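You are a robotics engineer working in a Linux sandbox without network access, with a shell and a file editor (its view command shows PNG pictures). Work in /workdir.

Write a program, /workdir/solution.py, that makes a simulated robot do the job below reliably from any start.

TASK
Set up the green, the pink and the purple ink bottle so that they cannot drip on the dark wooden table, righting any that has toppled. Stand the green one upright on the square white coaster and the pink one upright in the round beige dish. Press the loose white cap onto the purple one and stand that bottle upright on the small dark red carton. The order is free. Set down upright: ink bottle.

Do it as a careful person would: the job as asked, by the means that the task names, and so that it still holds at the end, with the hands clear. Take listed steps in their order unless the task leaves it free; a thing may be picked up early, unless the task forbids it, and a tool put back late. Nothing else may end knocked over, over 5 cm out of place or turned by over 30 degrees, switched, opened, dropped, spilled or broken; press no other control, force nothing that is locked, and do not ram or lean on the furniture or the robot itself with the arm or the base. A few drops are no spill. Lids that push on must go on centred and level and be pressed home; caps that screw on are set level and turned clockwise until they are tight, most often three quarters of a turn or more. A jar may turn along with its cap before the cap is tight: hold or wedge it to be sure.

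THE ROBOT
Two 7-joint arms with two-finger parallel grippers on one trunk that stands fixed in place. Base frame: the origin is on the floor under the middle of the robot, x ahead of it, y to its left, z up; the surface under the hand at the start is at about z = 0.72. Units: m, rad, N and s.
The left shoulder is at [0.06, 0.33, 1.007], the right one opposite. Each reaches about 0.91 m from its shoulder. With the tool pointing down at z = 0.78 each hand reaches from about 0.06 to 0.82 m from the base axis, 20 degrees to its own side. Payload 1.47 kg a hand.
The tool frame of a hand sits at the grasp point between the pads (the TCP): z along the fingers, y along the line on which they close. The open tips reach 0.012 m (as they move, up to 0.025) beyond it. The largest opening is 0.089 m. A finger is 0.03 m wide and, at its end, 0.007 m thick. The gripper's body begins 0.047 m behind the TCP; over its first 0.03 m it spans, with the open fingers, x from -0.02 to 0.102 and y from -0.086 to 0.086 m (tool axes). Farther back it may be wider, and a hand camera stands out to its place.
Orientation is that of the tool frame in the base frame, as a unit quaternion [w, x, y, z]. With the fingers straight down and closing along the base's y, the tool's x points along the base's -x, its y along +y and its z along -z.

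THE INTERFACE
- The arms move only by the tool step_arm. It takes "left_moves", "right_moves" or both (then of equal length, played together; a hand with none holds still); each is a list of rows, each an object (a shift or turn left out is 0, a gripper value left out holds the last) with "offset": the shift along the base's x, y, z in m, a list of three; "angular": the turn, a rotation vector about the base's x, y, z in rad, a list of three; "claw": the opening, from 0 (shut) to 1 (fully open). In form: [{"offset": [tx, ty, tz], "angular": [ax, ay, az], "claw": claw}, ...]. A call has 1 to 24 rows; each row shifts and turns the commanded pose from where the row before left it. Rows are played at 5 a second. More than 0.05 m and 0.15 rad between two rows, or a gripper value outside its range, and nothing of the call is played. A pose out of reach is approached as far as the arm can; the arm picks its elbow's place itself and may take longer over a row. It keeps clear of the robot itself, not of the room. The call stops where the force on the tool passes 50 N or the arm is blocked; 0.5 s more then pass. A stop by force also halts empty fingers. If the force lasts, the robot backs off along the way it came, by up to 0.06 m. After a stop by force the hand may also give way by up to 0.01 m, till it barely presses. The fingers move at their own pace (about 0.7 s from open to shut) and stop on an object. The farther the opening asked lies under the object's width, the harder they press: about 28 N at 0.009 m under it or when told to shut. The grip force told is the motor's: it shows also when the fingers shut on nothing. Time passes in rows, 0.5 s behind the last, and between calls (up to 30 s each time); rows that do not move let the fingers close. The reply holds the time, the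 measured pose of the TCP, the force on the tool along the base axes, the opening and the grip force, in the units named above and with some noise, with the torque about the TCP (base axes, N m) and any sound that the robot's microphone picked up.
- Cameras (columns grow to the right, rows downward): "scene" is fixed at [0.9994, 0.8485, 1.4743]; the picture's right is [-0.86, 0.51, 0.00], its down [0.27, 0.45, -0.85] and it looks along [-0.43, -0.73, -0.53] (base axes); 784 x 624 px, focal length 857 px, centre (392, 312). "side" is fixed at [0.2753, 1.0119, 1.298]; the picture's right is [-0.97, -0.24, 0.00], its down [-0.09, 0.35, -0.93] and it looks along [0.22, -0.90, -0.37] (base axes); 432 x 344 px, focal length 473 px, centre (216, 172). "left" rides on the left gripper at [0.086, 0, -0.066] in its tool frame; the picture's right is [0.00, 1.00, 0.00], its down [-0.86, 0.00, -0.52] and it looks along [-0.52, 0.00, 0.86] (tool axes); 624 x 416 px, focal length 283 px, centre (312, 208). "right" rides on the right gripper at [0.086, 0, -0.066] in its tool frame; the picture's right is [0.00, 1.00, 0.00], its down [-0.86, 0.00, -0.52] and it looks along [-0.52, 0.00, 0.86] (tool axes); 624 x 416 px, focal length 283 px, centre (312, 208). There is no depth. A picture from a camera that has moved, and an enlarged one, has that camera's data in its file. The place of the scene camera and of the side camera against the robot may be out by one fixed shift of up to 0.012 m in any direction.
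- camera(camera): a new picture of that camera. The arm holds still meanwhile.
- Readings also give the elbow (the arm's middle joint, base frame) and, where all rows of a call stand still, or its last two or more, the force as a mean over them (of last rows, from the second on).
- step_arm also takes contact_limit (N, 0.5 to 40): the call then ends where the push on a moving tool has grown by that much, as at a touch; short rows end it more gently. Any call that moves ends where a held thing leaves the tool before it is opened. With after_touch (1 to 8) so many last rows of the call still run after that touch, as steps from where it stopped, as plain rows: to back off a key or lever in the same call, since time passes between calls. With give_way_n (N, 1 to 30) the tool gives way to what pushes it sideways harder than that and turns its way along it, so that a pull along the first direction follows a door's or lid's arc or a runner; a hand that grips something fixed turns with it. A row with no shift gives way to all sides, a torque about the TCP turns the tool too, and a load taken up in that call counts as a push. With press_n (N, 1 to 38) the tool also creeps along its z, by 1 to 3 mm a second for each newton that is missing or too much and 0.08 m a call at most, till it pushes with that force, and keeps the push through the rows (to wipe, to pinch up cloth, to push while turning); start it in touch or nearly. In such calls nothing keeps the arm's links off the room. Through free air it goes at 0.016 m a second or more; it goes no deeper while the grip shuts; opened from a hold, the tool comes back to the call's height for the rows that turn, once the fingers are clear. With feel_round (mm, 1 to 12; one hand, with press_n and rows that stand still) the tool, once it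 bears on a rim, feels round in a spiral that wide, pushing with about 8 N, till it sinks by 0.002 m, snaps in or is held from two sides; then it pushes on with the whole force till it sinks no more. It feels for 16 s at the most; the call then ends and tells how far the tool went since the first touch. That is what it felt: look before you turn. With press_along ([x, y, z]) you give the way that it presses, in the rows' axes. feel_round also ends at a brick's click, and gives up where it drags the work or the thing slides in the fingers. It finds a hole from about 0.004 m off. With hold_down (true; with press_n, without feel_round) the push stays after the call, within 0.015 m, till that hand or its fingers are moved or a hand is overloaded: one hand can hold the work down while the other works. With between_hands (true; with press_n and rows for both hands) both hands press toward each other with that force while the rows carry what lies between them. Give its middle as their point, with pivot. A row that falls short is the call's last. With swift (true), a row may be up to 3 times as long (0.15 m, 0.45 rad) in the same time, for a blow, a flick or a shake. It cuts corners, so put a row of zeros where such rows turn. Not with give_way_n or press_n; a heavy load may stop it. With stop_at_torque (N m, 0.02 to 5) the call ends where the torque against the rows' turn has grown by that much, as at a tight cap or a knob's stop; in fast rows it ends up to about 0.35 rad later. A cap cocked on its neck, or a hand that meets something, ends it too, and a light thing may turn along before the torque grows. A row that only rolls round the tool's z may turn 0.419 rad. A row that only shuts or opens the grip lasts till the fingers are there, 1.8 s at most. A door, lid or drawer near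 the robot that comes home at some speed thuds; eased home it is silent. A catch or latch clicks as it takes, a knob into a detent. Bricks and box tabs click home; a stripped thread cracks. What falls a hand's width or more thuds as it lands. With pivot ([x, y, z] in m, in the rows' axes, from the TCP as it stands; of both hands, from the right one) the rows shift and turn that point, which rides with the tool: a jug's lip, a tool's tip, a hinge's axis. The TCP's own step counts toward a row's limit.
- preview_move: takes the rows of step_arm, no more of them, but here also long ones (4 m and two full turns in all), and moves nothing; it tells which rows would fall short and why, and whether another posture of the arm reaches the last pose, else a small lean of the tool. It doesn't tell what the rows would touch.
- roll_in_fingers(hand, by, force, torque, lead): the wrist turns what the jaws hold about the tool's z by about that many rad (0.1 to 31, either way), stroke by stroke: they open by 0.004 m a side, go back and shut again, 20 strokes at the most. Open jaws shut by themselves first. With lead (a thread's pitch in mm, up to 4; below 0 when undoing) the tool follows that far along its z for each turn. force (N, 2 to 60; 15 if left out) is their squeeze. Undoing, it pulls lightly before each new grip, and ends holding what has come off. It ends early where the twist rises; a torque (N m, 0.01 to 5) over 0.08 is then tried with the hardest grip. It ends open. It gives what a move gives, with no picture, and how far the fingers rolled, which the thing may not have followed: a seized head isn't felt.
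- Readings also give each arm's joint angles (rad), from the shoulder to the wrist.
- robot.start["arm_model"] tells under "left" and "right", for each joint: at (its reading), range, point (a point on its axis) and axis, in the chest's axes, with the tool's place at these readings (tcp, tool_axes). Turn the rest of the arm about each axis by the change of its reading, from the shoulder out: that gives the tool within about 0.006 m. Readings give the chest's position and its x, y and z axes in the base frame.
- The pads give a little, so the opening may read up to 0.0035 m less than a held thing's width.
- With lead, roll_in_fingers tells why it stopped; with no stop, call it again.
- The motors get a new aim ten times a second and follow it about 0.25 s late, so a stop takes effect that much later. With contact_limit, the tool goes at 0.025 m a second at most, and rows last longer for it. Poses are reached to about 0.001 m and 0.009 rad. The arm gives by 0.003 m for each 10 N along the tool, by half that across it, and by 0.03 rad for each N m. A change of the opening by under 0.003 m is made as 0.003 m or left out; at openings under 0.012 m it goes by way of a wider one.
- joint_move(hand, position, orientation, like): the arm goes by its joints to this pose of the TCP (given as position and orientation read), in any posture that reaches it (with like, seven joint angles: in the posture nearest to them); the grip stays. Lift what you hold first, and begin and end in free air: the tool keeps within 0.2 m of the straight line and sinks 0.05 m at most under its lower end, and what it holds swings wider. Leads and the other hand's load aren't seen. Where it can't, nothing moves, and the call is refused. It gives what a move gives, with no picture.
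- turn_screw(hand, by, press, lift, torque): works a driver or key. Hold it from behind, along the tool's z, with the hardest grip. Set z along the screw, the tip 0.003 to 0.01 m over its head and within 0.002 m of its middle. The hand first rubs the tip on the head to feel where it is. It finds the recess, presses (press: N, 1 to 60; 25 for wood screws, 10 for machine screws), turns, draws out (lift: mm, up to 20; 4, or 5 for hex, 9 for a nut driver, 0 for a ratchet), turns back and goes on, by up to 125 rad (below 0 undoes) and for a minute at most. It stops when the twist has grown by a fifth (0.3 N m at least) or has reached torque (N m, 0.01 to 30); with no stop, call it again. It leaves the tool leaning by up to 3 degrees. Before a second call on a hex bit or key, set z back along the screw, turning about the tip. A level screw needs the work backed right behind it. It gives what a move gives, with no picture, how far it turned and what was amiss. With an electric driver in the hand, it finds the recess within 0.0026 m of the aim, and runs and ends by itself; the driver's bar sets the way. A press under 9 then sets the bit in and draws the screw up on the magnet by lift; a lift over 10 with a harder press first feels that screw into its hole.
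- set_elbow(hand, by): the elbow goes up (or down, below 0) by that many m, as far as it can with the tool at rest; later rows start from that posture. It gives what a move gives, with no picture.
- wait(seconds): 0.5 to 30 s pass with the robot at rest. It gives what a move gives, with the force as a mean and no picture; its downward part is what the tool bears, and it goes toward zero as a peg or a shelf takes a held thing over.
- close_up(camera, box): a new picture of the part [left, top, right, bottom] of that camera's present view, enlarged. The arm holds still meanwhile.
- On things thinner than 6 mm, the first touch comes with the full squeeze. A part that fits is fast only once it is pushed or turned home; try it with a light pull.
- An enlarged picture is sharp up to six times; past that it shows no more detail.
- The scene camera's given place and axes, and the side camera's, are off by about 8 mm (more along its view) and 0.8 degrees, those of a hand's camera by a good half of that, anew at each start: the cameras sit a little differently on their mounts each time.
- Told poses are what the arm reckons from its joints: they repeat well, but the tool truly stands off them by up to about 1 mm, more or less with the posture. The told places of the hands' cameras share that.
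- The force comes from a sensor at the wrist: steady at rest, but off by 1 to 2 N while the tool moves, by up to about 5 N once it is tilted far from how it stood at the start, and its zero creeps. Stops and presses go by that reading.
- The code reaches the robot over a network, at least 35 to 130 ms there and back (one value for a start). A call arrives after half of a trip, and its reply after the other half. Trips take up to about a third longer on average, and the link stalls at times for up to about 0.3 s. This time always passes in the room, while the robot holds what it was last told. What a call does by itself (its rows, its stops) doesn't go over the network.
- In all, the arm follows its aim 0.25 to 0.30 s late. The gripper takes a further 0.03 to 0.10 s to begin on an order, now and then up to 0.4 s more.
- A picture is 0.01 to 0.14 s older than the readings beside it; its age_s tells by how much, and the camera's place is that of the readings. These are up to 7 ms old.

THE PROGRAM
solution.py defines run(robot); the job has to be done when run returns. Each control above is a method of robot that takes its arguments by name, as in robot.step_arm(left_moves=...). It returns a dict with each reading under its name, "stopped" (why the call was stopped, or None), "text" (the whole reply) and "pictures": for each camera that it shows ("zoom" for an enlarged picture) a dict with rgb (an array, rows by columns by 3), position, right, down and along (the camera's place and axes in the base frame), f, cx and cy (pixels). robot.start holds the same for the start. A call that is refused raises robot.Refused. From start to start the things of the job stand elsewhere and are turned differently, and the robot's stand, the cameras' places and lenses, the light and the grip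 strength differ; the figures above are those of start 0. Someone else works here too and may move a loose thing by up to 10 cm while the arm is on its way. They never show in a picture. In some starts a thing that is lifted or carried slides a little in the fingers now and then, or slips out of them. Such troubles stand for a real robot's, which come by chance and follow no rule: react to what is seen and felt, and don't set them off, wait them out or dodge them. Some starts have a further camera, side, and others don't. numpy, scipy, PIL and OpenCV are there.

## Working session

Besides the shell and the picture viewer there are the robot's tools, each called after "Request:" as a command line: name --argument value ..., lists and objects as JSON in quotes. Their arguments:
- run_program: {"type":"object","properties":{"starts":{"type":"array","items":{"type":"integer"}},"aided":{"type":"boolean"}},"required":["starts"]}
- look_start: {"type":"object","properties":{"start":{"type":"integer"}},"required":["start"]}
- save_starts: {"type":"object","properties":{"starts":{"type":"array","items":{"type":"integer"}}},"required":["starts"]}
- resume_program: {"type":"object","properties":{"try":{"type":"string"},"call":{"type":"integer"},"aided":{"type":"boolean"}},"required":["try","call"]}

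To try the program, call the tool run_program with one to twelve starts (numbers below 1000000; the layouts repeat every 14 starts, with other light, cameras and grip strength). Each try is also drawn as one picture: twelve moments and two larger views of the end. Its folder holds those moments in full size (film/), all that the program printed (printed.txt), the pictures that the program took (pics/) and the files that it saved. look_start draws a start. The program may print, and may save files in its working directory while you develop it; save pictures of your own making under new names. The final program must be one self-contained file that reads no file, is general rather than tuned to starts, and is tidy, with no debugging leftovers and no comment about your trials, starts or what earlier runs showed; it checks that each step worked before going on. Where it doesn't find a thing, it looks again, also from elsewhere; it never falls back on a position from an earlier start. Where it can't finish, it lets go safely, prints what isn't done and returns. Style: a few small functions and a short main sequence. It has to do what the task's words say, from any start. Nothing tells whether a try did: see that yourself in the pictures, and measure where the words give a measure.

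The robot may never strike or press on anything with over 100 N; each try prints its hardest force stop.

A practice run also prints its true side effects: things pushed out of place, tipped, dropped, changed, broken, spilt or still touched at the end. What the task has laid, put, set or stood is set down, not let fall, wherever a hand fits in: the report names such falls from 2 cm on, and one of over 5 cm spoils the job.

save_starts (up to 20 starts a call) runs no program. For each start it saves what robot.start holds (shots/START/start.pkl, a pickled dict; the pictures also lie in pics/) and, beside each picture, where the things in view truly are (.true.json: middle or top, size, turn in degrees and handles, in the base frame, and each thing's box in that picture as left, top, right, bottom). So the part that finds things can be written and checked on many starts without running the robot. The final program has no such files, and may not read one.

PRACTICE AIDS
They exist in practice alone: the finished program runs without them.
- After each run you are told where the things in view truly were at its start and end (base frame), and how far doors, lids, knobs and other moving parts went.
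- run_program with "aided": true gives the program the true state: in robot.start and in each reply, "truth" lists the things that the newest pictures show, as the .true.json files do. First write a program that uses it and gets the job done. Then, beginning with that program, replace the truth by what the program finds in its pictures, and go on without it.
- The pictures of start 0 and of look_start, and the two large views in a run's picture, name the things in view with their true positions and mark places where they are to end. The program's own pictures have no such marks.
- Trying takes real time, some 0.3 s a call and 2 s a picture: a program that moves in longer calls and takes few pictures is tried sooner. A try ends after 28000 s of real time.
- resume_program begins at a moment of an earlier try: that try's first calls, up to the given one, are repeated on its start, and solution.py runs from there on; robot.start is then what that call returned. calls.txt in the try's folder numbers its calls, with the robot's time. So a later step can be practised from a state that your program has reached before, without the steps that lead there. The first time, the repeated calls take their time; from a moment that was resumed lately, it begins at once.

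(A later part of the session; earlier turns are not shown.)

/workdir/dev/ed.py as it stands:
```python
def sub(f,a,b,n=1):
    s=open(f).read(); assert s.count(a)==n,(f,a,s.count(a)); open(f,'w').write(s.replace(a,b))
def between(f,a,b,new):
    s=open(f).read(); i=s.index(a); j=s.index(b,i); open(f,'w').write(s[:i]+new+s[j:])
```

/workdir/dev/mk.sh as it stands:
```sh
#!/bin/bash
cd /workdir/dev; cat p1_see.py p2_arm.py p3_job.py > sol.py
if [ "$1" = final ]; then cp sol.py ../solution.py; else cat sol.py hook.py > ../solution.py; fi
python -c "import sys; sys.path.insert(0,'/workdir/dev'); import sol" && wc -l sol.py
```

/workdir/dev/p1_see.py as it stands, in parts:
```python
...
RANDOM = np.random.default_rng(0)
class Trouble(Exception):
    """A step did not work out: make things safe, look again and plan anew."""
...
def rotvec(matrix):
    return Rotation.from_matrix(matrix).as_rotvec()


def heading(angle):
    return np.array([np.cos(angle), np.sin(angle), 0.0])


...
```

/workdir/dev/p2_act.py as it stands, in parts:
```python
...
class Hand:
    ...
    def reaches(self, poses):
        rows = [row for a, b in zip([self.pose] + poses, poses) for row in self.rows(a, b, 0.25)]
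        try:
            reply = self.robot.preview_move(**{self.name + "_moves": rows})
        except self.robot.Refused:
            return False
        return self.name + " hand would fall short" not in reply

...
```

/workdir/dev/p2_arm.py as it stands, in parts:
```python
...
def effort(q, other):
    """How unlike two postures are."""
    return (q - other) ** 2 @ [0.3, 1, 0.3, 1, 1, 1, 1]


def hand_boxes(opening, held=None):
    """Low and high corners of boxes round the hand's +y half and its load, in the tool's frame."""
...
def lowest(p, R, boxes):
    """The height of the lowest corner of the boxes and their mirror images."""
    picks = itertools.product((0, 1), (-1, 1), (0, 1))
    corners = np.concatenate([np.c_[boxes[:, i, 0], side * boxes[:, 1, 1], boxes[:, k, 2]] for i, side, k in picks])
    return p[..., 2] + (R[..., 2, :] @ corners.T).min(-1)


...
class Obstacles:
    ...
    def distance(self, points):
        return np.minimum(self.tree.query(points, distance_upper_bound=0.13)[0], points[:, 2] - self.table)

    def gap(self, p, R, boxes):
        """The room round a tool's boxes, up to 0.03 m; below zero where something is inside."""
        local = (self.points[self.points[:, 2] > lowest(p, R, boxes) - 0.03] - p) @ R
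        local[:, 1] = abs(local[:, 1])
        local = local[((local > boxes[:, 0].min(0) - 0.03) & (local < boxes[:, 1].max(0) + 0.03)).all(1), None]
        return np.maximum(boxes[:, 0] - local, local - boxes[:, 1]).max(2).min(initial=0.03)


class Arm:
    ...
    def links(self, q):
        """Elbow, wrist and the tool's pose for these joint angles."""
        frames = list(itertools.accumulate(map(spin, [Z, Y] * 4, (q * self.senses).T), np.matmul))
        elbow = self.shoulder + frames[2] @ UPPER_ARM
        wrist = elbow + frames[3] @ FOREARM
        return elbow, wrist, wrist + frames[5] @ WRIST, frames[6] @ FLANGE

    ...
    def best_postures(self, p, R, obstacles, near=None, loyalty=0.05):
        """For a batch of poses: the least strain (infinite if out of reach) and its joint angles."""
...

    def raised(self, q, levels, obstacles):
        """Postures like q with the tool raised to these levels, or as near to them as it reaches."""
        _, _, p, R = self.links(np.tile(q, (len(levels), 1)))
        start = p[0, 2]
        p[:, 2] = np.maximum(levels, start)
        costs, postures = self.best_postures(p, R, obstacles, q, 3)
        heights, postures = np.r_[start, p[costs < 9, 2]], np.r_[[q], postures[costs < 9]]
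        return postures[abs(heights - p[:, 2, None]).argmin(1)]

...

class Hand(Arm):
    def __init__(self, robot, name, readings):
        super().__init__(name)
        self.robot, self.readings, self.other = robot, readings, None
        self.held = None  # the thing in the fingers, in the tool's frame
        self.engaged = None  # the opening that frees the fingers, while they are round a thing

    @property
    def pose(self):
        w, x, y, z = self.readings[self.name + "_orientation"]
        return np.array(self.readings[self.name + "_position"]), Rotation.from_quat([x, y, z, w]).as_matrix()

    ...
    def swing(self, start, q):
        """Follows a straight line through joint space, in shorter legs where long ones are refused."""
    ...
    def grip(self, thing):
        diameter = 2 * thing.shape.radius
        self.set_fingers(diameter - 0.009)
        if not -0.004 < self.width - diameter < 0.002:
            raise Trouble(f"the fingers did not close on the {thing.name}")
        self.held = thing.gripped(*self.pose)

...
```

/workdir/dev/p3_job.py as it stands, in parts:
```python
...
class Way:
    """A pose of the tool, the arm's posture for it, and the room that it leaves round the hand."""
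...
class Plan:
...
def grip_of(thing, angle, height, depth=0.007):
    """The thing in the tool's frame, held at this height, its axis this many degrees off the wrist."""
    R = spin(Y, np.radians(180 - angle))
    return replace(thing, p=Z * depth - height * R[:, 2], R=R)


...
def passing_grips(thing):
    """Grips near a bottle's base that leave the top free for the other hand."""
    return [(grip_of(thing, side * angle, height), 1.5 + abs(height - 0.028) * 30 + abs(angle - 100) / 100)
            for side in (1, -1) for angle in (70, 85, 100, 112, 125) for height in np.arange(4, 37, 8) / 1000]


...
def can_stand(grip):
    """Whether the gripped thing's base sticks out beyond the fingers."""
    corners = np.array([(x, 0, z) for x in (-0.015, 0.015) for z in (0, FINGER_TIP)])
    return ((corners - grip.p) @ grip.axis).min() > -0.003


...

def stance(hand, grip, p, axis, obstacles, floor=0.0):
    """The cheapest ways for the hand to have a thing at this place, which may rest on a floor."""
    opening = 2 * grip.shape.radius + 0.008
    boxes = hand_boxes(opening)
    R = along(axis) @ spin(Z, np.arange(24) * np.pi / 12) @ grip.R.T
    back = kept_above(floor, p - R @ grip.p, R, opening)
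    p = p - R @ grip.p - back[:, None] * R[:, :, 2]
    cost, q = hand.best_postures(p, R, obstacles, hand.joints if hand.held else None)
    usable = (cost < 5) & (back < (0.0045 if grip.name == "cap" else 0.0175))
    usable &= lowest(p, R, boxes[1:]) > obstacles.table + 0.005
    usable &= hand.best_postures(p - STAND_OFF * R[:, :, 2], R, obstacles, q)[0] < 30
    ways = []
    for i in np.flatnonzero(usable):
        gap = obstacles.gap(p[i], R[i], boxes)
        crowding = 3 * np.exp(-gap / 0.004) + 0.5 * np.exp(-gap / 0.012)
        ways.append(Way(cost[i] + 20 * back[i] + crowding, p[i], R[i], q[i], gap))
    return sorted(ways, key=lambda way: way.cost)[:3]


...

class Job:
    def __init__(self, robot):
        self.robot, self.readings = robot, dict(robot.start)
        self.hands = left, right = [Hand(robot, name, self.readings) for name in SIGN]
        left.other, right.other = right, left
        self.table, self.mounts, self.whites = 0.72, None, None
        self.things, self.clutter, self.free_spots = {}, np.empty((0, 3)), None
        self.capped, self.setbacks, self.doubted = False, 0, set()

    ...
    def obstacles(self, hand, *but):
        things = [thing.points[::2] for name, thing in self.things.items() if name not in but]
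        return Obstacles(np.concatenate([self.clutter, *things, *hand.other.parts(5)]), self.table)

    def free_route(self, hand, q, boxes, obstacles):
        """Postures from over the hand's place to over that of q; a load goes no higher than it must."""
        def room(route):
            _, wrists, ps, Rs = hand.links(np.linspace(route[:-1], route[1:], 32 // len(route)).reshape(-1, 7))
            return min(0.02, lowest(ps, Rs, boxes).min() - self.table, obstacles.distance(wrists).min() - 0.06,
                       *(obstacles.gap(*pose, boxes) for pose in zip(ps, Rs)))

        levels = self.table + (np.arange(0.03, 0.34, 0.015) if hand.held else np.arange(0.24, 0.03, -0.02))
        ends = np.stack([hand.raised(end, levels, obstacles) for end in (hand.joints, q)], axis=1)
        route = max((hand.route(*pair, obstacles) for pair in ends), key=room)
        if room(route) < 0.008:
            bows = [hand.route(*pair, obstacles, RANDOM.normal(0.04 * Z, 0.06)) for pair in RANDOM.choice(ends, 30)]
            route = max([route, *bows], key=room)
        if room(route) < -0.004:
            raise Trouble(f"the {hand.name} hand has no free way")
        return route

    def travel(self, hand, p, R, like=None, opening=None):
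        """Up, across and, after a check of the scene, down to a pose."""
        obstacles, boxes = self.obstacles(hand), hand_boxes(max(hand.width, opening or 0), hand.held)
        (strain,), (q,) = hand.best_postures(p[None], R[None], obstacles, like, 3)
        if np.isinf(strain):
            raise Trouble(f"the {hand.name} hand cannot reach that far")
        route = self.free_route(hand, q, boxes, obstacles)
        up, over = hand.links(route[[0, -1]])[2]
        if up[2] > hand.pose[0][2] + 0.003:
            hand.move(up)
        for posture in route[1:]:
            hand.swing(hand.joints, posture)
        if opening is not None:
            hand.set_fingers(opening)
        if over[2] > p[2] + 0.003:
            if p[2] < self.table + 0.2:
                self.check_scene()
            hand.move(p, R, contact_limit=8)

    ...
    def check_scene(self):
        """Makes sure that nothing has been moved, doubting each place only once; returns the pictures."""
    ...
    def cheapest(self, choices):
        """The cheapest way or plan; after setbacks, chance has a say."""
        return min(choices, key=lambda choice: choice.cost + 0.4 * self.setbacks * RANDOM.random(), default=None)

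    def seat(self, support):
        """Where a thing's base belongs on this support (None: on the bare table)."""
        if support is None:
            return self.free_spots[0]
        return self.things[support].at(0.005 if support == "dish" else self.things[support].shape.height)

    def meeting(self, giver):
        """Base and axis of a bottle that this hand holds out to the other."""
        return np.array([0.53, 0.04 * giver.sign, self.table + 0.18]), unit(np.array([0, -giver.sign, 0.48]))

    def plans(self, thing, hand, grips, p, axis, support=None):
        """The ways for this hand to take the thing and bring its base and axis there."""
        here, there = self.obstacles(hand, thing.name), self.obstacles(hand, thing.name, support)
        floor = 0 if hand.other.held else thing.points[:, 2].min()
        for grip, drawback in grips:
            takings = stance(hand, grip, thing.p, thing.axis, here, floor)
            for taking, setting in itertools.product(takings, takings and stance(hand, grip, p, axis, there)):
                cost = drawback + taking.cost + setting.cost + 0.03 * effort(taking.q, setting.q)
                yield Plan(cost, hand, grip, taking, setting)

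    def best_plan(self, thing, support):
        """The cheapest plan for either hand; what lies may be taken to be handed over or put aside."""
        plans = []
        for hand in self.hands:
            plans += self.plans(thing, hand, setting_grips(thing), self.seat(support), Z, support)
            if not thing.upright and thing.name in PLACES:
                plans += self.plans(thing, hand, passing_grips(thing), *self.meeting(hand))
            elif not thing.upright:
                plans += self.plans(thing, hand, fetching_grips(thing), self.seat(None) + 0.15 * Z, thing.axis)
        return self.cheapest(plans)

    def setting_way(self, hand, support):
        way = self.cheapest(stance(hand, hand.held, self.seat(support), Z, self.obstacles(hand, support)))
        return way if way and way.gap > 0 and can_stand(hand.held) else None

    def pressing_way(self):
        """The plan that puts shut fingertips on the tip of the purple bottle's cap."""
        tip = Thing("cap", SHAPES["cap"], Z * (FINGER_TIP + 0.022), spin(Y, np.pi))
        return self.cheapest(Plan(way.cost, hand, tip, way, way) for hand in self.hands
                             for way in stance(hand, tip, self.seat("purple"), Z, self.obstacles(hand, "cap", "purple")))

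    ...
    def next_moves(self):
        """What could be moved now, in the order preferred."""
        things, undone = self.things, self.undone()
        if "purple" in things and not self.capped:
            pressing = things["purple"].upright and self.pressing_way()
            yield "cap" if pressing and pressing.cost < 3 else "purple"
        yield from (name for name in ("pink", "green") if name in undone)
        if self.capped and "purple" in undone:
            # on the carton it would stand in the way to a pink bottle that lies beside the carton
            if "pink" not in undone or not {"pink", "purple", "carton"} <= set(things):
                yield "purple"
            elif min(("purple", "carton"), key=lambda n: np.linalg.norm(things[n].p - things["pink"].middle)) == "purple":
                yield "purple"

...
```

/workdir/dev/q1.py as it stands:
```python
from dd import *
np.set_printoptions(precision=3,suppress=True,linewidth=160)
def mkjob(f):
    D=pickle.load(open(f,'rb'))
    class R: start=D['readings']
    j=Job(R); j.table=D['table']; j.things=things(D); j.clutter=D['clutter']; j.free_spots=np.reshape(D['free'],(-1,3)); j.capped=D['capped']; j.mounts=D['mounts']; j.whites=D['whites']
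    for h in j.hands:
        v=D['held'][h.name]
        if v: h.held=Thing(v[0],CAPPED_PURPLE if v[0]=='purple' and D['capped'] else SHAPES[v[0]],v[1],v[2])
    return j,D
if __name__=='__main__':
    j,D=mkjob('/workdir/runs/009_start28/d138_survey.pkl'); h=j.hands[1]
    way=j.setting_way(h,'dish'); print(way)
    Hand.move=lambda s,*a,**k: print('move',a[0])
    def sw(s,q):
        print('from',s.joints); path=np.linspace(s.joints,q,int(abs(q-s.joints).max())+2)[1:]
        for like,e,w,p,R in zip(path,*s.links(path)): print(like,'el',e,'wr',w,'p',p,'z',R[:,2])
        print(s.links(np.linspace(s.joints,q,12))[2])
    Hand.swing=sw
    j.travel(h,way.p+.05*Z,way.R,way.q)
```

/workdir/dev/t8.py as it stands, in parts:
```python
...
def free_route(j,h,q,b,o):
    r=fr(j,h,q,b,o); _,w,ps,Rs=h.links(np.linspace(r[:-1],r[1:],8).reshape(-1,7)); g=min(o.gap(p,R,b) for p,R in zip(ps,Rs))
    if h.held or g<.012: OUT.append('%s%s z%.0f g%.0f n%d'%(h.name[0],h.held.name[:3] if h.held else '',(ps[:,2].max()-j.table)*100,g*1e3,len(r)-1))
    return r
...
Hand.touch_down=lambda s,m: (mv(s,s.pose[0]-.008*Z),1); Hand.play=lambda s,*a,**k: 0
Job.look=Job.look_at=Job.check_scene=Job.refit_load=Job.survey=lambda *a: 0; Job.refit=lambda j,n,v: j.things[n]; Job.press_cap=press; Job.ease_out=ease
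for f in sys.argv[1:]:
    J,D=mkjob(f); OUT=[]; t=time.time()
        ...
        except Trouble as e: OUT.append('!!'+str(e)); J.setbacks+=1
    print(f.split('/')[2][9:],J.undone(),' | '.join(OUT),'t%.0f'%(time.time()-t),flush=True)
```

```bash
cd /workdir/dev; for f in p1_see p2_arm p3_job; do cp $f.py $f.py.v6; done; cat > e31.py <<'E'
from ed import *
between('p2_arm.py','    def raised(self','class Hand(Arm)','''    def at_heights(self, q, heights, obstacles):
        """Postures like q with the tool at these heights, or as near to them as it reaches."""
        _, _, p, R = self.links(np.tile(q, (len(heights), 1)))
        start, p[:, 2] = p[0, 2], heights
        costs, postures = self.best_postures(p, R, obstacles, q, 3)
        reached, postures = np.r_[start, heights[costs < 9]], np.r_[[q], postures[costs < 9]]
        return postures[abs(reached - heights[:, None]).argmin(1)]

    def route(self, first, last, obstacles, leg, bulge=np.zeros(3)):
        """Postures that change evenly from first to last while the tool keeps to a line or a bow."""
        start, end = self.links(np.array([first, last]))[2]
        count = int(max(abs(last - first).max() / 0.7, np.linalg.norm(end - start) / leg)) + 2 + bulge.any()
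        shares = np.linspace(0, 1, count)
        path = first + np.outer(shares, last - first)
        p = start + np.outer(shares, end - start) + np.outer(np.sin(np.pi * shares), bulge)
        costs, postures = self.best_postures(p, self.links(path)[3], obstacles, path, 3)
        return np.where(((costs < 9) & (shares % 1 > 0))[:, None], postures, path)

    def room(self, route, boxes, obstacles):
        """The least room round the hand and the wrist along a route, up to 0.02 m."""
        samples = np.linspace(route[:-1], route[1:], max(4, 32 // len(route))).reshape(-1, 7)
        _, wrists, ps, Rs = self.links(samples)
        return min(0.02, lowest(ps, Rs, boxes).min() - obstacles.table, obstacles.distance(wrists).min() - 0.06,
                   *(obstacles.gap(*pose, boxes) for pose in zip(ps, Rs)))


''')
between('p3_job.py','    def free_route(self','    def travel(self','''    def free_route(self, hand, q, boxes, obstacles):
        """Postures from over the hand's place to over that of q; a load stays low, where a fall harms least."""
        def room(postures):
            return hand.room(postures, boxes, obstacles)

        levels = self.table + (np.arange(0.03, 0.34, 0.015) if hand.held else np.arange(0.24, 0.03, -0.02))
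        leg, floors = 0.07 if hand.held else 1, hand.links(np.array([hand.joints, q]))[2][:, 2]
        ends = np.stack([hand.at_heights(end, np.maximum(levels, floor), obstacles)
                         for end, floor in zip((hand.joints, q), floors)], axis=1)
        route = max((hand.route(*pair, obstacles, leg) for pair in ends), key=room)
        if room(route) < 0.008:
            bows = [hand.route(*pair, obstacles, leg, RANDOM.normal(0.04 * Z, 0.06)) for pair in RANDOM.choice(ends, 30)]
            route = max([route, *bows], key=room)
        if room(route) < -0.004:
            raise Trouble(f"the {hand.name} hand has no free way")
        for i, floor in enumerate(np.insert(floors, 1, np.zeros(len(route) - 2)) if hand.held else []):
            part = route[max(i - 1, 0):i + 2]
            least = room(part) - 0.001
            for route[i] in [*hand.at_heights(route[i], np.maximum(levels, floor), obstacles), route[i].copy()]:
                if room(part) >= least:
                    break
        return route

''')
sub('p3_job.py','''        for posture in route[1:]:
            hand.swing(hand.joints, posture)
''','''        for posture in route[1:]:
            if hand.held:
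                self.check_scene()
            hand.swing(hand.joints, posture)
''')
sub('p3_job.py','''def stance(hand''','''def turning(grip, first, last):
    """The drawback of turning the cap on its way: the cameras' errors cancel only if it keeps its heading."""
    return 0.75 * (3 - (first * last).sum()) if grip.name == "cap" else 0


def stance(hand''')
sub('p3_job.py','''        ways.append(Way(cost[i] + 20 * back[i] + crowding, p[i], R[i], q[i], gap))
    return sorted(ways, key=lambda way: way.cost)[:3]''','''        turned = turning(grip, hand.pose[1], R[i]) if hand.held else 0
        ways.append(Way(cost[i] + 20 * back[i] + crowding + turned, p[i], R[i], q[i], gap))
    return sorted(ways, key=lambda way: way.cost)[:None if grip.name == "cap" else 3]''')
sub('p3_job.py','''                yield Plan(cost, hand, grip, taking, setting)''','''                yield Plan(cost + turning(grip, taking.R, setting.R), hand, grip, taking, setting)''')
sub('p3_job.py','np.array([0.53, 0.04 * giver.sign, self.table + 0.18])','np.array([MEET[0], 0.04 * giver.sign, self.table + MEET[1]])')
sub('p3_job.py','class Job:','MEET = [0.53, 0.18]\n\n\nclass Job:')
sub('t8.py',"""OUT.append('%s%s z%.0f g%.0f n%d'%(h.name[0],h.held.name[:3] if h.held else '',(ps[:,2].max()-j.table)*100,g*1e3,len(r)-1))""",
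"""OUT.append('%s%s %s g%.0f'%(h.name[0],h.held.name[:3] if h.held else '',','.join('%.0f'%((z-j.table)*100) for z in lowest(*h.links(r)[2:],b)),g*1e3))""")
sub('t8.py',"for f in sys.argv[1:]:","""tk=Job.take
def take(j,pl,t):
    if pl.hand.other.held: OUT.append('HO c%.1f g%.0f'%(pl.cost,pl.taking.gap*1e3))
    if t.name=='cap': OUT.append('turn%.0f'%np.degrees(np.linalg.norm(rotvec(pl.taking.R@pl.setting.R.T))))
    return tk(j,pl,t)
Job.take=take
import os
if os.environ.get('MEET'): sol.MEET[:]=eval(os.environ['MEET'])
for f in sys.argv[1:]:""")
E
python e31.py; ./mk.sh; for d in ../runs/020*; do ls $d/d0[34]?_survey.pkl; done > list20.txt; ls ../runs/016_start20[12]/d0[34]?_survey.pkl >> list20.txt
export OMP_NUM_THREADS=1; (python t8.py $(head -7 list20.txt) > o1.txt &  python t8.py $(tail -n +8 list20.txt) > o2.txt; wait); cat o1.txt o2.txt
```

```text
1281 sol.py
214 [] turn0 | lcap 3,3,11,11,12 g21 | lpin 8,8,9,16 g21 | HO c1.8 g9 | rpin 15,3,4,7,7 g20 | lgre 6,9,4,4 g23 | lpur 2,3,11,8,9,3,8,11 g19 t19
215 [] turn0 | rcap 3,11,11 g20 | rpin 14,15,18,13,7 g18 | rgre 9,10,4,4 g20 | lpur 3,3,3,9,9 g23 t15
216 [] turn0 | rcap 11,12 g21 | rpin 3,4,23,7,6 g4 | lgre 9,10,3,3 g20 | rpur 2,2,8,9,8,9 g19 t18
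217 [] turn0 | rcap 3,3,10,18,19 g20 | rpin 8,11,11,16 g19 | HO c0.8 g10 | lpin 16,2,7,6 g19 | lgre 7,4,3,3,3 g19 | rpur 21,21,20,20,9 g20 t23
218 [] turn0 | rcap 3,3,3,11,12 g22 | lgre 7,6,3,4 g20 | EASE | lpin 8,8,9,16 g20 | HO c1.4 g11 | rpin 7,9,8,7 g23 | rpur 2,3,14,15,11,9 g18 t29
219 [] turn15 | lcap 11,12,12 g25 | lpin 8,13,14,16 g19 | HO c1.8 g9 | rpin 15,6,4,7,7 g21 | lgre 7,10,12,10 g19 | lpur 2,2,2,9,9 g20 t21
221 [] turn0 | rcap 5,11,11 g20 | rpin 13,14,10,5,13 g20 | HO c0.5 g14 | lpin 16,9,6 g20 | lgre 7,9,3,3,3 g19 | lpur 3,3,9,9 g19 t21
222 [] turn0 | rcap 3,11,11 g22 | lpin 8,10,13,17 g20 | HO c1.9 g9 | rpin 16,12,10,8 g21 | lgre 6,7,4,4 g19 | rpur 2,3,12,14,9,9 g21 t20
223 [] turn0 | lcap 3,3,3,11,12 g15 | l 16,20,24,28 g6 | lpin 7,2,2,24,7,8,7 g-5 | lgre 7,6,3,3,3 g20 | lpur 2,11,18,18,17 g18 t21
224 [] turn0 | rcap 3,11,12 g21 | rpin 11,14,22,13,2,7 g18 | lgre 10,12,12,4,4,7 g19 | lpur 3,3,9,9 g26 t22
225 [] turn0 | rcap 3,3,8,11,12 g18 | rpin 16,15,15,4,12 g19 | lgre 4,3,3,3 g20 | rpur 11,20,21,9,8,15 g20 t23
226 [] turn0 | rcap 3,3,12,12,11 g21 | rpin 9,9,7,16 g20 | HO c1.0 g13 | l 28,25,22,16 g5 | lpin 14,10,7 g20 | lgre 7,9,4,4 g19 | rpur 17,20,14,14,5,11,10 g19 t25
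201 [] turn0 | rcap 3,11,12 g20 | rpin 14,17,17,13,7 g20 | lgre 9,10,3,4 g21 | lpur 3,3,3,9,9 g26 t15
202 [] turn0 | rcap 11,12 g21 | rpin 3,3,15,13,22,6 g20 | rgre 6,4,3,3 g19 | rpur 2,2,3,5,9,9 g18 t22
```

```bash
cd /workdir/dev; cat > e32.py <<'E'
from ed import *
between('p3_job.py','        for i, floor in enumerate(np.insert','    def travel(self','''        return hand.lowered(route, floors, levels, boxes, obstacles) if hand.held else route

''')
sub('p2_arm.py','''

class Hand(Arm)''','''
    def lowered(self, route, floors, levels, boxes, obstacles):
        """The route let down level by level, without dips, as far as it keeps its room."""
        order = list(range(len(route)))
        for level, i in itertools.product(levels[::-1], order + order[::-1]):
            heights, part, trial = self.links(route)[2][:, 2], slice(max(i - 1, 0), i + 2), route.copy()
            floor = floors[i > 0] if i in (0, order[-1]) else heights[part].min()
            if heights[i] > max(level, floor) + 0.005:
                trial[i] = self.at_heights(route[i], np.array([max(level, floor)]), obstacles)[0]
                if self.room(trial[part], boxes, obstacles) >= min(self.room(route[part], boxes, obstacles), 0.018):
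                    route = trial
        return route


class Hand(Arm)''')
sub('p3_job.py','for name in ("pink", "green") if name in undone','for name in ORDER if name in undone')
sub('p3_job.py','MEET = [0.53, 0.18]','MEET, ORDER = [0.53, 0.18], ["pink", "green"]')
sub('t8.py',"for f in sys.argv[1:]:","""if os.environ.get('REV'): sol.ORDER.reverse()
for f in sys.argv[1:]:""")
sub('t8.py',"    return r\n","""    if h.held:
        Q=np.r_[[h.joints],r,[q]]; _,_,P,RR=h.links(Q); c=P+RR@h.held.middle; z=lowest(P,RR,b)-j.table
        ds=np.linalg.norm(np.diff(c,axis=0),axis=1); HARM.append(((z[1:]+z[:-1])/2*ds).sum()*1e4)
    return r
""")
sub('t8.py',"OUT=[];","OUT=[]; HARM=[];")
sub('t8.py',"'t%.0f'%(time.time()-t)","'t%.0f'%(time.time()-t),'H %.0f'%sum(HARM)")
E
python e32.py; ./mk.sh; cat > two.sh <<'E'
#!/bin/bash
export OMP_NUM_THREADS=1; python t8.py $(head -7 list20.txt) > o1.txt &  python t8.py $(tail -n +8 list20.txt) > o2.txt; wait; cat o1.txt o2.txt; cat o1.txt o2.txt | awk '{s+=$NF} END {print s/NR}'
E
chmod +x two.sh; MEET="[.6,.14]" ./two.sh; MEET="[.6,.14]" REV=1 ./two.sh
```

```text
1287 sol.pyTraceback (most recent call last):
  File "/workdir/dev/t8.py", line 40, in <module>
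    try: J.advance()
         ~~~~~~~~~^^
  File "/workdir/dev/sol.py", line 1242, in advance
    return self.deliver(hand)
           ~~~~~~~~~~~~^^^^^^
  File "/workdir/dev/sol.py", line 1234, in deliver
    self.set_down(hand, support, way)
    ~~~~~~~~~~~~~^^^^^^^^^^^^^^^^^^^^
  File "/workdir/dev/sol.py", line 1076, in set_down
    self.travel(hand, p + hover, R, way.q)
    ~~~~~~~~~~~^^^^^^^^^^^^^^^^^^^^^^^^^^^
  File "/workdir/dev/sol.py", line 858, in travel
    route = self.free_route(hand, q, boxes, obstacles)
  File "/workdir/dev/t8.py", line 18, in free_route
    r=fr(j,h,q,b,o); _,w,ps,Rs=h.links(np.linspace(r[:-1],r[1:],8).reshape(-1,7)); g=min(o.gap(p,R,b) for p,R in zip(ps,Rs))
  File "/workdir/dev/sol.py", line 850, in free_route
    return hand.lowered(route, floors, levels, boxes, obstacles) if hand.held else route
           ~~~~~~~~~~~~^^^^^^^^^^^^^^^^^^^^^^^^^^^^^^^^^^^^^^^^^
  File "/workdir/dev/sol.py", line 609, in lowered
    if heights[i] > max(level, floor) + 0.005:
                    ~~~^^^^^^^^^^^^^^
ValueError: The truth value of an empty array is ambiguous. Use `array.size > 0` to check that an array is not empty.
Traceback (most recent call last):
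  File "/workdir/dev/t8.py", line 40, in <module>
    try: J.advance()
         ~~~~~~~~~^^
  File "/workdir/dev/sol.py", line 1242, in advance
    return self.deliver(hand)
           ~~~~~~~~~~~~^^^^^^
  File "/workdir/dev/sol.py", line 1234, in deliver
    self.set_down(hand, support, way)
    ~~~~~~~~~~~~~^^^^^^^^^^^^^^^^^^^^
  File "/workdir/dev/sol.py", line 1076, in set_down
    self.travel(hand, p + hover, R, way.q)
    ~~~~~~~~~~~^^^^^^^^^^^^^^^^^^^^^^^^^^^
  File "/workdir/dev/sol.py", line 858, in travel
    route = self.free_route(hand, q, boxes, obstacles)
  File "/workdir/dev/t8.py", line 18, in free_route
    r=fr(j,h,q,b,o); _,w,ps,Rs=h.links(np.linspace(r[:-1],r[1:],8).reshape(-1,7)); g=min(o.gap(p,R,b) for p,R in zip(ps,Rs))
  File "/workdir/dev/sol.py", line 850, in free_route
    return hand.lowered(route, floors, levels, boxes, obstacles) if hand.held else route
           ~~~~~~~~~~~~^^^^^^^^^^^^^^^^^^^^^^^^^^^^^^^^^^^^^^^^^
  File "/workdir/dev/sol.py", line 609, in lowered
    if heights[i] > max(level, floor) + 0.005:
                    ~~~^^^^^^^^^^^^^^
ValueError: The truth value of an empty array is ambiguous. Use `array.size > 0` to check that an array is not empty.
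awk: cmd. line:1: fatal: division by zero attempted
Traceback (most recent call last):
  File "/workdir/dev/t8.py", line 40, in <module>
    try: J.advance()
         ~~~~~~~~~^^
  File "/workdir/dev/sol.py", line 1242, in advance
    return self.deliver(hand)
           ~~~~~~~~~~~~^^^^^^
  File "/workdir/dev/sol.py", line 1234, in deliver
    self.set_down(hand, support, way)
    ~~~~~~~~~~~~~^^^^^^^^^^^^^^^^^^^^
  File "/workdir/dev/sol.py", line 1076, in set_down
    self.travel(hand, p + hover, R, way.q)
    ~~~~~~~~~~~^^^^^^^^^^^^^^^^^^^^^^^^^^^
  File "/workdir/dev/sol.py", line 858, in travel
    route = self.free_route(hand, q, boxes, obstacles)
  File "/workdir/dev/t8.py", line 18, in free_route
    r=fr(j,h,q,b,o); _,w,ps,Rs=h.links(np.linspace(r[:-1],r[1:],8).reshape(-1,7)); g=min(o.gap(p,R,b) for p,R in zip(ps,Rs))
  File "/workdir/dev/sol.py", line 850, in free_route
    return hand.lowered(route, floors, levels, boxes, obstacles) if hand.held else route
           ~~~~~~~~~~~~^^^^^^^^^^^^^^^^^^^^^^^^^^^^^^^^^^^^^^^^^
  File "/workdir/dev/sol.py", line 609, in lowered
    if heights[i] > max(level, floor) + 0.005:
                    ~~~^^^^^^^^^^^^^^
ValueError: The truth value of an empty array is ambiguous. Use `array.size > 0` to check that an array is not empty.
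Traceback (most recent call last):
  File "/workdir/dev/t8.py", line 40, in <module>
    try: J.advance()
         ~~~~~~~~~^^
  File "/workdir/dev/sol.py", line 1242, in advance
    return self.deliver(hand)
           ~~~~~~~~~~~~^^^^^^
  File "/workdir/dev/sol.py", line 1234, in deliver
    self.set_down(hand, support, way)
    ~~~~~~~~~~~~~^^^^^^^^^^^^^^^^^^^^
  File "/workdir/dev/sol.py", line 1076, in set_down
    self.travel(hand, p + hover, R, way.q)
    ~~~~~~~~~~~^^^^^^^^^^^^^^^^^^^^^^^^^^^
  File "/workdir/dev/sol.py", line 858, in travel
    route = self.free_route(hand, q, boxes, obstacles)
  File "/workdir/dev/t8.py", line 18, in free_route
    r=fr(j,h,q,b,o); _,w,ps,Rs=h.links(np.linspace(r[:-1],r[1:],8).reshape(-1,7)); g=min(o.gap(p,R,b) for p,R in zip(ps,Rs))
  File "/workdir/dev/sol.py", line 850, in free_route
    return hand.lowered(route, floors, levels, boxes, obstacles) if hand.held else route
           ~~~~~~~~~~~~^^^^^^^^^^^^^^^^^^^^^^^^^^^^^^^^^^^^^^^^^
  File "/workdir/dev/sol.py", line 609, in lowered
    if heights[i] > max(level, floor) + 0.005:
                    ~~~^^^^^^^^^^^^^^
ValueError: The truth value of an empty array is ambiguous. Use `array.size > 0` to check that an array is not empty.
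awk: cmd. line:1: fatal: division by zero attempted
```

```bash
cd /workdir/dev; sed -i 's/floor = floors\[i > 0\] if i in (0, order\[-1\]) else heights\[part\].min()/floor = {0: floors[0], order[-1]: floors[1]}.get(i, heights[part].min())/' p2_arm.py; ./mk.sh; MEET="[.6,.14]" ./two.sh 2>&1 | tail -16; MEET="[.6,.14]" REV=1 ./two.sh 2>&1 | tail -16
```

```text
1287 sol.py
214 [] turn0 | lcap 3,3,10,10,12 g19 | lpin 8,8,13,12 g20 | HO c2.3 g9 | rpin 17,10,7,7,7 g21 | lgre 7,7,4,4 g18 | lpur 2,8,9,9,9,9,9,9 g21 t26 H 1290
215 [] turn0 | rcap 2,11,11 g22 | rpin 14,14,18,11,7 g15 | rgre 9,9,4,4 g19 | lpur 2,2,2,8,9 g18 t23 H 925
216 [] turn0 | rcap 11,12 g21 | rpin 3,4,23,22,6 g8 | lgre 9,10,3,3 g20 | rpur 2,2,8,9,9,9 g19 t26 H 1206
217 [] turn0 | rcap 3,3,6,18,19 g17 | rpin 8,10,9,12 g21 | HO c0.8 g10 | r 20,25,28 g11 | lpin 12,7,6,6 g22 | lgre 7,4,3,3,3 g19 | rpur 21,21,20,20,9 g19 t28 H 1678
218 [] turn0 | rcap 2,3,3,10,12 g21 | lgre 7,6,4,4 g21 | EASE | lpin 8,8,8,12 g20 | HO c1.2 g11 | rpin 16,10,9,8,8 g19 | rpur 2,8,14,15,11,9 g19 t36 H 1139
219 ['pink'] turn15 | lcap 9,11,12 g19 | !!the left hand has no free way | !!the left hand has no free way | !!the left hand has no free way | lpin 12,11,17,18,15,3 g18 | lgre 7,7,12,12 g21 | lpur 2,2,3,8,9 g21 | !!no safe move is in sight | !!no safe move is in sight | !!no safe move is in sight | !!no safe move is in sight | !!no safe move is in sight | !!no safe move is in sight | !!no safe move is in sight | !!no safe move is in sight | !!no safe move is in sight | !!no safe move is in sight | !!no safe move is in sight | !!no safe move is in sight | !!no safe move is in sight t33 H 1228
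221 [] turn0 | rcap 5,11,11 g21 | lpin 11,11,13,12 g18 | HO c2.0 g14 | rpin 13,14,13,7,6 g18 | lgre 7,9,3,3,3 g19 | lpur 2,3,9,9 g19 t29 H 803
222 [] turn0 | rcap 2,10,11 g20 | lpin 8,10,13,14 g18 | HO c2.2 g9 | rpin 15,11,8,8 g18 | lgre 6,7,4,4 g19 | rpur 2,6,11,14,9,9 g18 t31 H 1023
223 [] turn0 | lcap 2,3,3,10,12 g15 | l 16,20,24,28 g6 | lpin 7,3,22,14,13,11,5 g2 | lgre 7,6,3,3,3 g20 | lpur 2,9,18,18,17 g17 t31 H 1527
224 [] turn0 | rcap 3,11,12 g23 | rpin 11,16,16,10,3,7 g20 | lgre 10,12,10,9,6,6 g18 | lpur 2,2,9,9 g23 t35 H 1186
225 [] turn0 | rcap 3,3,8,11,12 g18 | rpin 16,15,15,9,9 g23 | lgre 4,3,3,3 g20 | rpur 14,20,21,9,9,9 g21 t27 H 1487
226 [] turn0 | rcap 3,3,12,11,11 g21 | rpin 9,9,9,12 g23 | HO c1.1 g13 | l 28,25,22,18 g4 | lpin 14,8,8 g18 | lgre 7,9,4,4 g19 | rpur 16,20,16,11,10,10,10 g18 t32 H 1442
201 [] turn0 | rcap 3,11,12 g23 | rpin 14,15,17,13,5 g18 | lgre 9,9,4,4 g19 | lpur 2,2,2,8,9 g19 t23 H 893
202 [] turn0 | rcap 11,12 g21 | rpin 3,8,9,11,11,6 g18 | rgre 6,4,3,3 g19 | rpur 2,2,3,6,8,9 g18 t31 H 628
1175.36
214 [] turn0 | lcap 3,3,10,10,12 g19 | lgre 7,7,6,4 g18 | lpin 8,11,11,12 g19 | HO c2.9 g4 | r 28,25,22,16 g12 | rpin 17,11,7,6,6 g18 | lpur 2,8,9,9,9,9,9,9 g21 t25 H 1289
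215 [] turn0 | rcap 2,11,11 g22 | rgre 7,10,4,4 g17 | rpin 8,6,5,5,6,5 g15 | lpur 2,2,2,8,9 g18 t22 H 671
216 [] turn0 | rcap 11,12 g21 | lgre 9,10,6,4 g22 | rpin 5,15,14,17,14,6 g18 | r 9,10,14,18,22,25,28 g10 | rpur 2,2,8,9,9,9 g19 t25 H 1073
217 [] turn0 | rcap 3,3,6,18,19 g17 | lgre 7,4,3,3,3 g19 | rpin 8,10,9,12 g21 | HO c0.8 g10 | r 20,25,28 g11 | lpin 12,7,6,6 g22 | rpur 21,21,20,20,9 g19 t24 H 1678
218 [] turn0 | rcap 2,3,3,10,12 g21 | lgre 7,6,4,4 g21 | EASE | lpin 8,8,8,12 g20 | HO c1.2 g11 | rpin 16,10,9,8,8 g19 | rpur 2,8,14,15,11,9 g19 t29 H 1139
219 [] turn15 | lcap 9,11,12 g19 | lgre 7,10,12,9 g19 | lpin 0,3,1,6,12,9,6 g-5 | lpur 2,2,3,8,9 g21 t25 H 715
221 [] turn0 | rcap 5,11,11 g21 | lgre 7,9,4,3,3 g19 | lpin 13,14,12 g20 | HO c1.1 g12 | rpin 12,10,9,8 g24 | lpur 2,3,9,9 g19 t24 H 793
222 [] turn0 | rcap 2,10,11 g20 | lgre 6,7,4,4 g18 | lpin 8,7,7,13 g21 | HO c1.7 g9 | rpin 17,15,10,9 g24 | rpur 2,6,11,14,9,9 g18 t27 H 1035
223 [] turn0 | lcap 2,3,3,10,12 g15 | l 16,20,24,28 g6 | lgre 7,6,3,3,3 g20 | lpin 11,2,2,10,11,5 g1 | lpur 2,9,18,18,17 g17 t27 H 1220
224 [] turn0 | rcap 3,11,12 g23 | lgre 10,12,10,9,6,6 g18 | rpin 11,14,16,10,8,3,7 g19 | lpur 2,2,9,9 g23 t31 H 1190
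225 [] turn0 | rcap 3,3,8,11,12 g18 | lgre 7,6,3,3 g18 | lpin 5,5,12 g20 | HO c2.2 g5 | rpin 9,11,10,6,7 g20 | rpur 14,20,21,9,9,9 g21 t29 H 1408
226 [] turn0 | rcap 3,3,12,11,11 g21 | lgre 7,9,4,4 g19 | rpin 9,9,9,12 g23 | HO c1.0 g14 | l 28,24,22,17 g3 | lpin 10,9,7 g23 | rpur 16,20,16,11,10,10,10 g18 t28 H 1386
201 [] turn0 | rcap 3,11,12 g23 | rgre 9,9,7,4 g18 | rpin 8,7,12 g30 | HO c1.4 g9 | lpin 12,7,6 g19 | lpur 2,2,2,8,9 g19 t20 H 709
202 [] turn0 | rcap 11,12 g21 | rgre 6,6,6,3 g20 | rpin 4,15,14,20,17,6 g15 | rpur 2,2,3,6,8,9 g18 t28 H 1021
1094.79
```

```bash
cd /workdir/dev; cat > e33.py <<'E'
from ed import *
sub('p2_arm.py','''    def lowered(self''','''    def level_route(self, first, last, levels, boxes, obstacles, leg, bows=0):
        """The route on the first of these levels that has ample room, else the roomiest; and its room."""
        ends = np.stack([self.at_heights(q, np.maximum(levels, self.links(q[None])[2][0, 2]), obstacles)
                         for q in (first, last)], axis=1)
        straight = ((pair, np.zeros(3)) for pair in ends)
        bowed = ((pair, RANDOM.normal(0.04 * Z, 0.06)) for pair in RANDOM.choice(ends, bows))
        best, most = None, -np.inf
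        for pair, bulge in itertools.chain(straight, bowed):
            if most > (0.008 if bulge.any() else 0.019):
                break
            route = self.route(*pair, obstacles, leg, bulge)
            if (room := self.room(route, boxes, obstacles)) > most:
                best, most = route, room
        return best, most

    def lowered(self''')
sub('p2_arm.py','leg, bulge=np.zeros(3)):','leg, bulge):')
between('p3_job.py','        def room(postures)','    def travel(self','''        levels = self.table + (np.arange(0.03, 0.34, 0.015) if hand.held else np.arange(0.24, 0.03, -0.02))
        route, room = hand.level_route(hand.joints, q, levels, boxes, obstacles, 0.07 if hand.held else 1, bows=40)
        if room < -0.004:
            raise Trouble(f"the {hand.name} hand has no free way")
        floors = hand.links(np.array([hand.joints, q]))[2][:, 2]
        return hand.lowered(route, floors, levels, boxes, obstacles) if hand.held else route

''')
sub('p3_job.py','[:None if grip.name == "cap" else 3]','')
sub('p3_job.py','''    def seat(self''','''    def best_carried(self, plans):
        """The cheapest plan once the carrying counts too, which should be roomy, short and low."""
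        weighed, levels = [], self.table + np.arange(0.04, 0.34, 0.03)
        best = {(plan.hand, id(plan.grip), id(plan.setting) * bool(plan.hand.held)): plan
                for plan in sorted(plans, key=lambda plan: -plan.cost)}
        for plan in sorted(best.values(), key=lambda plan: plan.cost)[:25]:
            if all(other.cost > plan.cost + 0.3 for other in weighed):
                hand, boxes = plan.hand, hand_boxes(2 * plan.grip.shape.radius, plan.grip)
                obstacles = self.obstacles(hand, plan.grip.name)
                route, room = hand.level_route(plan.taking.q, plan.setting.q, levels, boxes, obstacles, 0.07)
                heights = lowest(*hand.links(route)[2:], boxes) - self.table
                weighed.append(replace(plan, cost=plan.cost + min(2 * np.exp(-room / 0.006), 4) + 2 * heights.sum()))
        return self.cheapest(weighed)

    def seat(self''')
sub('p3_job.py','''thing.axis)
        return self.cheapest(plans)''','''thing.axis)
        return self.best_carried(plans)''')
between('p3_job.py','        way = self.cheapest(stance(hand, hand.held, self.seat(support)','    def pressing_way','''        ways = stance(hand, hand.held, self.seat(support), Z, self.obstacles(hand, support))
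        here = Way(0, *hand.pose, hand.joints, 0)
        plan = self.best_carried(Plan(way.cost, hand, hand.held, here, way) for way in ways if way.gap > 0)
        return plan.setting if plan and can_stand(hand.held) else None

''')
sub('p3_job.py','0.03 * effort(taking.q','0.05 * effort(taking.q')
sub('p3_job.py','(grip_of(thing, side * angle, height), 1.5 +','(grip_of(thing, side * angle, height), 2.3 +')
sub('t8.py',"Job.look=","Job.put_aside=lambda j,h: sys.exit('aside')\nJob.look=")
E
python e33.py; ./mk.sh; MEET="[.6,.14]" ./two.sh 2>&1 | tail -16; MEET="[.6,.14]" REV=1 ./two.sh 2>&1 | tail -16
```

```text
1310 sol.py
aside
222 [] turn0 | rcap 2,10,11 g20 | lpin 8,10,15,14 g20 | HO c2.4 g5 | rpin 14,13,11,11 g18 | lgre 6,7,4,4 g19 | rpur 2,6,11,14,9,9 g18 t43 H 1057
223 [] turn0 | lcap 2,3,3,10,12 g15 | l 16,20,24,28 g6 | lgre 7,5,4,4,4 g20 | lpin 5,3,5,11,9,7 g5 | lpur 3,12,18,18,17 g17 t47 H 1063
224 [] turn0 | rcap 3,11,12 g23 | lpin 10,12,12 g19 | HO c2.1 g7 | rpin 3,7,8,7 g18 | lgre 10,12,10,9,6,6 g18 | lpur 2,2,9,9 g23 t41 H 958
225 [] turn0 | rcap 3,3,8,10,12 g18 | rpin 16,14,14,9,8 g19 | lgre 4,4,4,4 g28 | rpur 16,19,20,10,10,10 g22 t38 H 1441
226 [] turn0 | rcap 3,3,12,11,11 g21 | lpin 9,11,12 g21 | HO c3.3 g7 | r 28,31,28,18,6 g10 | rpin 7,10,8,7 g18 | lgre 7,9,4,4 g19 | lpur 18,18,18,9,9,9,9 g18 t49 H 1470
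201 [] turn0 | rcap 3,11,12 g23 | rpin 14,15,17,13,5 g18 | rgre 7,9,3,3 g20 | lpur 2,2,2,8,9 g19 t33 H 866
202 [] turn0 | rcap 11,12 g21 | rpin 4,6,11,10,13,10 g13 | lgre 6,4,3,3 g19 | rpur 3,3,3,6,8,9 g18 t39 H 769
1089.14
214 [] turn0 | lcap 3,3,10,10,12 g19 | lgre 7,7,6,4 g18 | lpin 9,10,12 g19 | !!the other hand cannot get at the pink | lpin 12,14,13 g18 | HO c2.6 g7 | rpin 17,10,7,7,7 g21 | lpur 2,8,11,9,9,9,9,9 g20 t38 H 1322
215 [] turn0 | rcap 2,11,11 g22 | rgre 7,10,6,4 g20 | EASE | lpin 8,8,13 g21 | HO c1.3 g9 | rpin 12,7,7 g30 | lpur 2,2,2,8,9 g18 t35 H 693
216 [] turn0 | rcap 11,12 g21 | lgre 9,10,6,4 g22 | lpin 17,7,9,16,11 g13 | rpur 3,3,8,9,9,9 g20 t38 H 1240
217 [] turn0 | rcap 3,3,6,18,19 g17 | rgre 6,6,6,6,4 g24 | lpin 8,10,10,12 g20 | HO c1.7 g11 | rpin 12,11,9,9 g19 | rpur 21,21,20,20,9 g19 t38 H 1793
218 [] turn0 | rcap 2,3,3,10,12 g21 | lgre 6,4,4,4 g19 | EASE | rpin 10,10,9,12 g25 | HO c0.8 g15 | lpin 12,10,9,6 g20 | rpur 2,7,13,14,11,8 g19 t48 H 933
219 [] turn15 | lcap 9,11,12 g19 | lgre 6,6,12,10 g19 | rpin 8,9,12 g20 | HO c0.9 g14 | lpin 12,13,8,7 g21 | lpur 3,3,5,8,9 g21 t39 H 962
221 [] turn0 | rcap 5,11,11 g21 | lgre 7,9,4,3,3 g19 | lpin 12,12,12 g21 | HO c0.9 g19 | rpin 12,10,9,8 g24 | lpur 3,5,9,9 g19 t41 H 764
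222 [] turn0 | rcap 2,10,11 g20 | rgre 5,5,5,4 g19 | lpin 8,7,7,13 g21 | HO c1.9 g9 | rpin 12,12,10,9 g30 | rpur 2,6,11,14,9,9 g18 t40 H 893
223 [] turn0 | lcap 2,3,3,10,12 g15 | l 16,20,24,28 g6 | lgre 7,5,4,4,4 g20 | lpin 8,5,5,8,7,13 g12 | lpur 3,12,18,18,17 g17 t41 H 1218
224 [] turn0 | rcap 3,11,12 g23 | lgre 10,12,10,6,6,6 g19 | lpin 10,12,12 g19 | HO c2.3 g6 | r 28,30,27,17,6 g3 | rpin 6,9,8,7 g19 | lpur 2,2,9,9 g23 t43 H 974
225 [] turn0 | rcap 3,3,8,10,12 g18 | lgre 7,6,3,3 g18 | lpin 5,5,12 g20 | HO c2.2 g5 | rpin 9,11,10,6,7 g20 | rpur 16,19,20,10,10,10 g22 t43 H 1392
226 [] turn0 | rcap 3,3,12,11,11 g21 | lgre 7,9,4,4 g19 | lpin 9,11,12 g21 | HO c4.4 g5 | r 28,24,19,12,11 g6 | rpin 15,17,14,6 g21 | lpur 18,18,18,9,9,9,9 g18 t49 H 1655
201 [] turn0 | rcap 3,11,12 g23 | rgre 7,9,4,4 g18 | rpin 8,7,12 g30 | HO c1.6 g9 | lpin 12,7,6 g19 | lpur 2,2,2,8,9 g19 t29 H 683
202 [] turn0 | rcap 11,12 g21 | lgre 6,6,6,3 g20 | lpin 13,4,11,14,7 g13 | rpur 3,3,3,6,8,9 g18 t38 H 911
1102.36
```

```bash
cd /workdir/dev; sed -i "s/Job.put_aside=lambda j,h: sys.exit('aside')/def aside(j,h): OUT.append('ASIDE'); j.things[h.held.name]=replace(h.held,p=j.free_spots[0],R=np.eye(3)); h.held=None; j.rest(h)\nJob.put_aside=aside/" t8.py; MEET="[.58,.18]" ./two.sh 2>&1 | tail -16;
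```

```text
214 [] turn0 | lcap 3,3,10,10,12 g19 | lpin 8,8,9,16 g19 | HO c2.3 g10 | rpin 16,14,12,11,6 g21 | lgre 7,7,4,4 g18 | lpur 2,8,11,9,9,9,9,9 g20 t36 H 1336
215 [] turn0 | rcap 2,11,11 g22 | rpin 14,14,18,11,7 g15 | rgre 9,9,4,4 g19 | lpur 2,2,2,8,9 g18 t34 H 925
216 [] turn0 | rcap 11,12 g21 | rpin 4,3,4,13,5 g12 | r 19,19,21,23,26,26,28 g10 | lgre 9,10,3,3 g20 | rpur 3,3,8,9,9,9 g20 t38 H 808
217 [] turn0 | rcap 3,3,6,18,19 g17 | lpin 8,8,16 g21 | HO c1.6 g10 | rpin 2,5,7,7 g19 | lgre 7,4,4,4,4 g18 | rpur 21,21,20,20,9 g19 t41 H 1720
218 [] turn0 | rcap 2,3,3,10,12 g21 | lgre 6,4,4,4 g19 | EASE | rpin 8,8,16 g23 | HO c0.7 g15 | lpin 14,9,8,6 g20 | rpur 2,7,13,14,11,8 g19 t52 H 988
219 [] turn15 | lcap 9,11,12 g19 | lpin 8,11,16 g22 | HO c2.3 g10 | rpin 16,13,12,11,6 g21 | lgre 6,6,12,10 g19 | lpur 3,3,5,8,9 g21 t38 H 1092
221 [] turn0 | rcap 5,11,11 g21 | lpin 11,11,13,16 g18 | HO c1.7 g15 | rpin 16,12,9,7 g21 | lgre 7,9,3,3,3 g19 | lpur 3,5,9,9 g19 t41 H 833
222 [] turn0 | rcap 2,10,11 g20 | lpin 8,12,14,17 g19 | HO c1.6 g11 | rpin 15,10,8,6 g21 | lgre 6,7,4,4 g19 | rpur 2,6,11,14,9,9 g18 t44 H 988
223 [] turn0 | lcap 2,3,3,10,12 g15 | l 16,20,24,28 g6 | lgre 7,5,4,4,4 g20 | lpin 9,3,6,8,7 g6 | lpur 3,12,18,18,17 g17 t48 H 1174
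224 [] turn0 | rcap 3,11,12 g23 | lpin 8,11,11,16 g20 | HO c1.5 g9 | rpin 4,4,6,7 g19 | lgre 10,12,10,9,6,6 g18 | lpur 2,2,9,9 g23 t45 H 993
225 [] turn0 | rcap 3,3,8,10,12 g18 | rpin 16,14,14,9,8 g19 | lgre 4,4,4,4 g28 | rpur 16,19,20,10,10,10 g22 t38 H 1441
226 [] turn0 | rcap 3,3,12,11,11 g21 | lpin 9,11,10,16 g21 | HO c2.6 g10 | r 28,36,39,33,21,3 g6 | rpin 5,10,12,13 g20 | lgre 7,9,4,4 g19 | lpur 18,18,18,9,9,9,9 g18 t46 H 1601
201 [] turn0 | rcap 3,11,12 g23 | rpin 14,15,17,13,5 g18 | rgre 7,9,3,3 g20 | lpur 2,2,2,8,9 g19 t31 H 866
202 [] turn0 | rcap 11,12 g21 | rpin 4,3,10,14,9,5 g13 | lgre 6,4,3,3 g19 | rpur 3,3,3,6,8,9 g18 t38 H 697
1104.43
```

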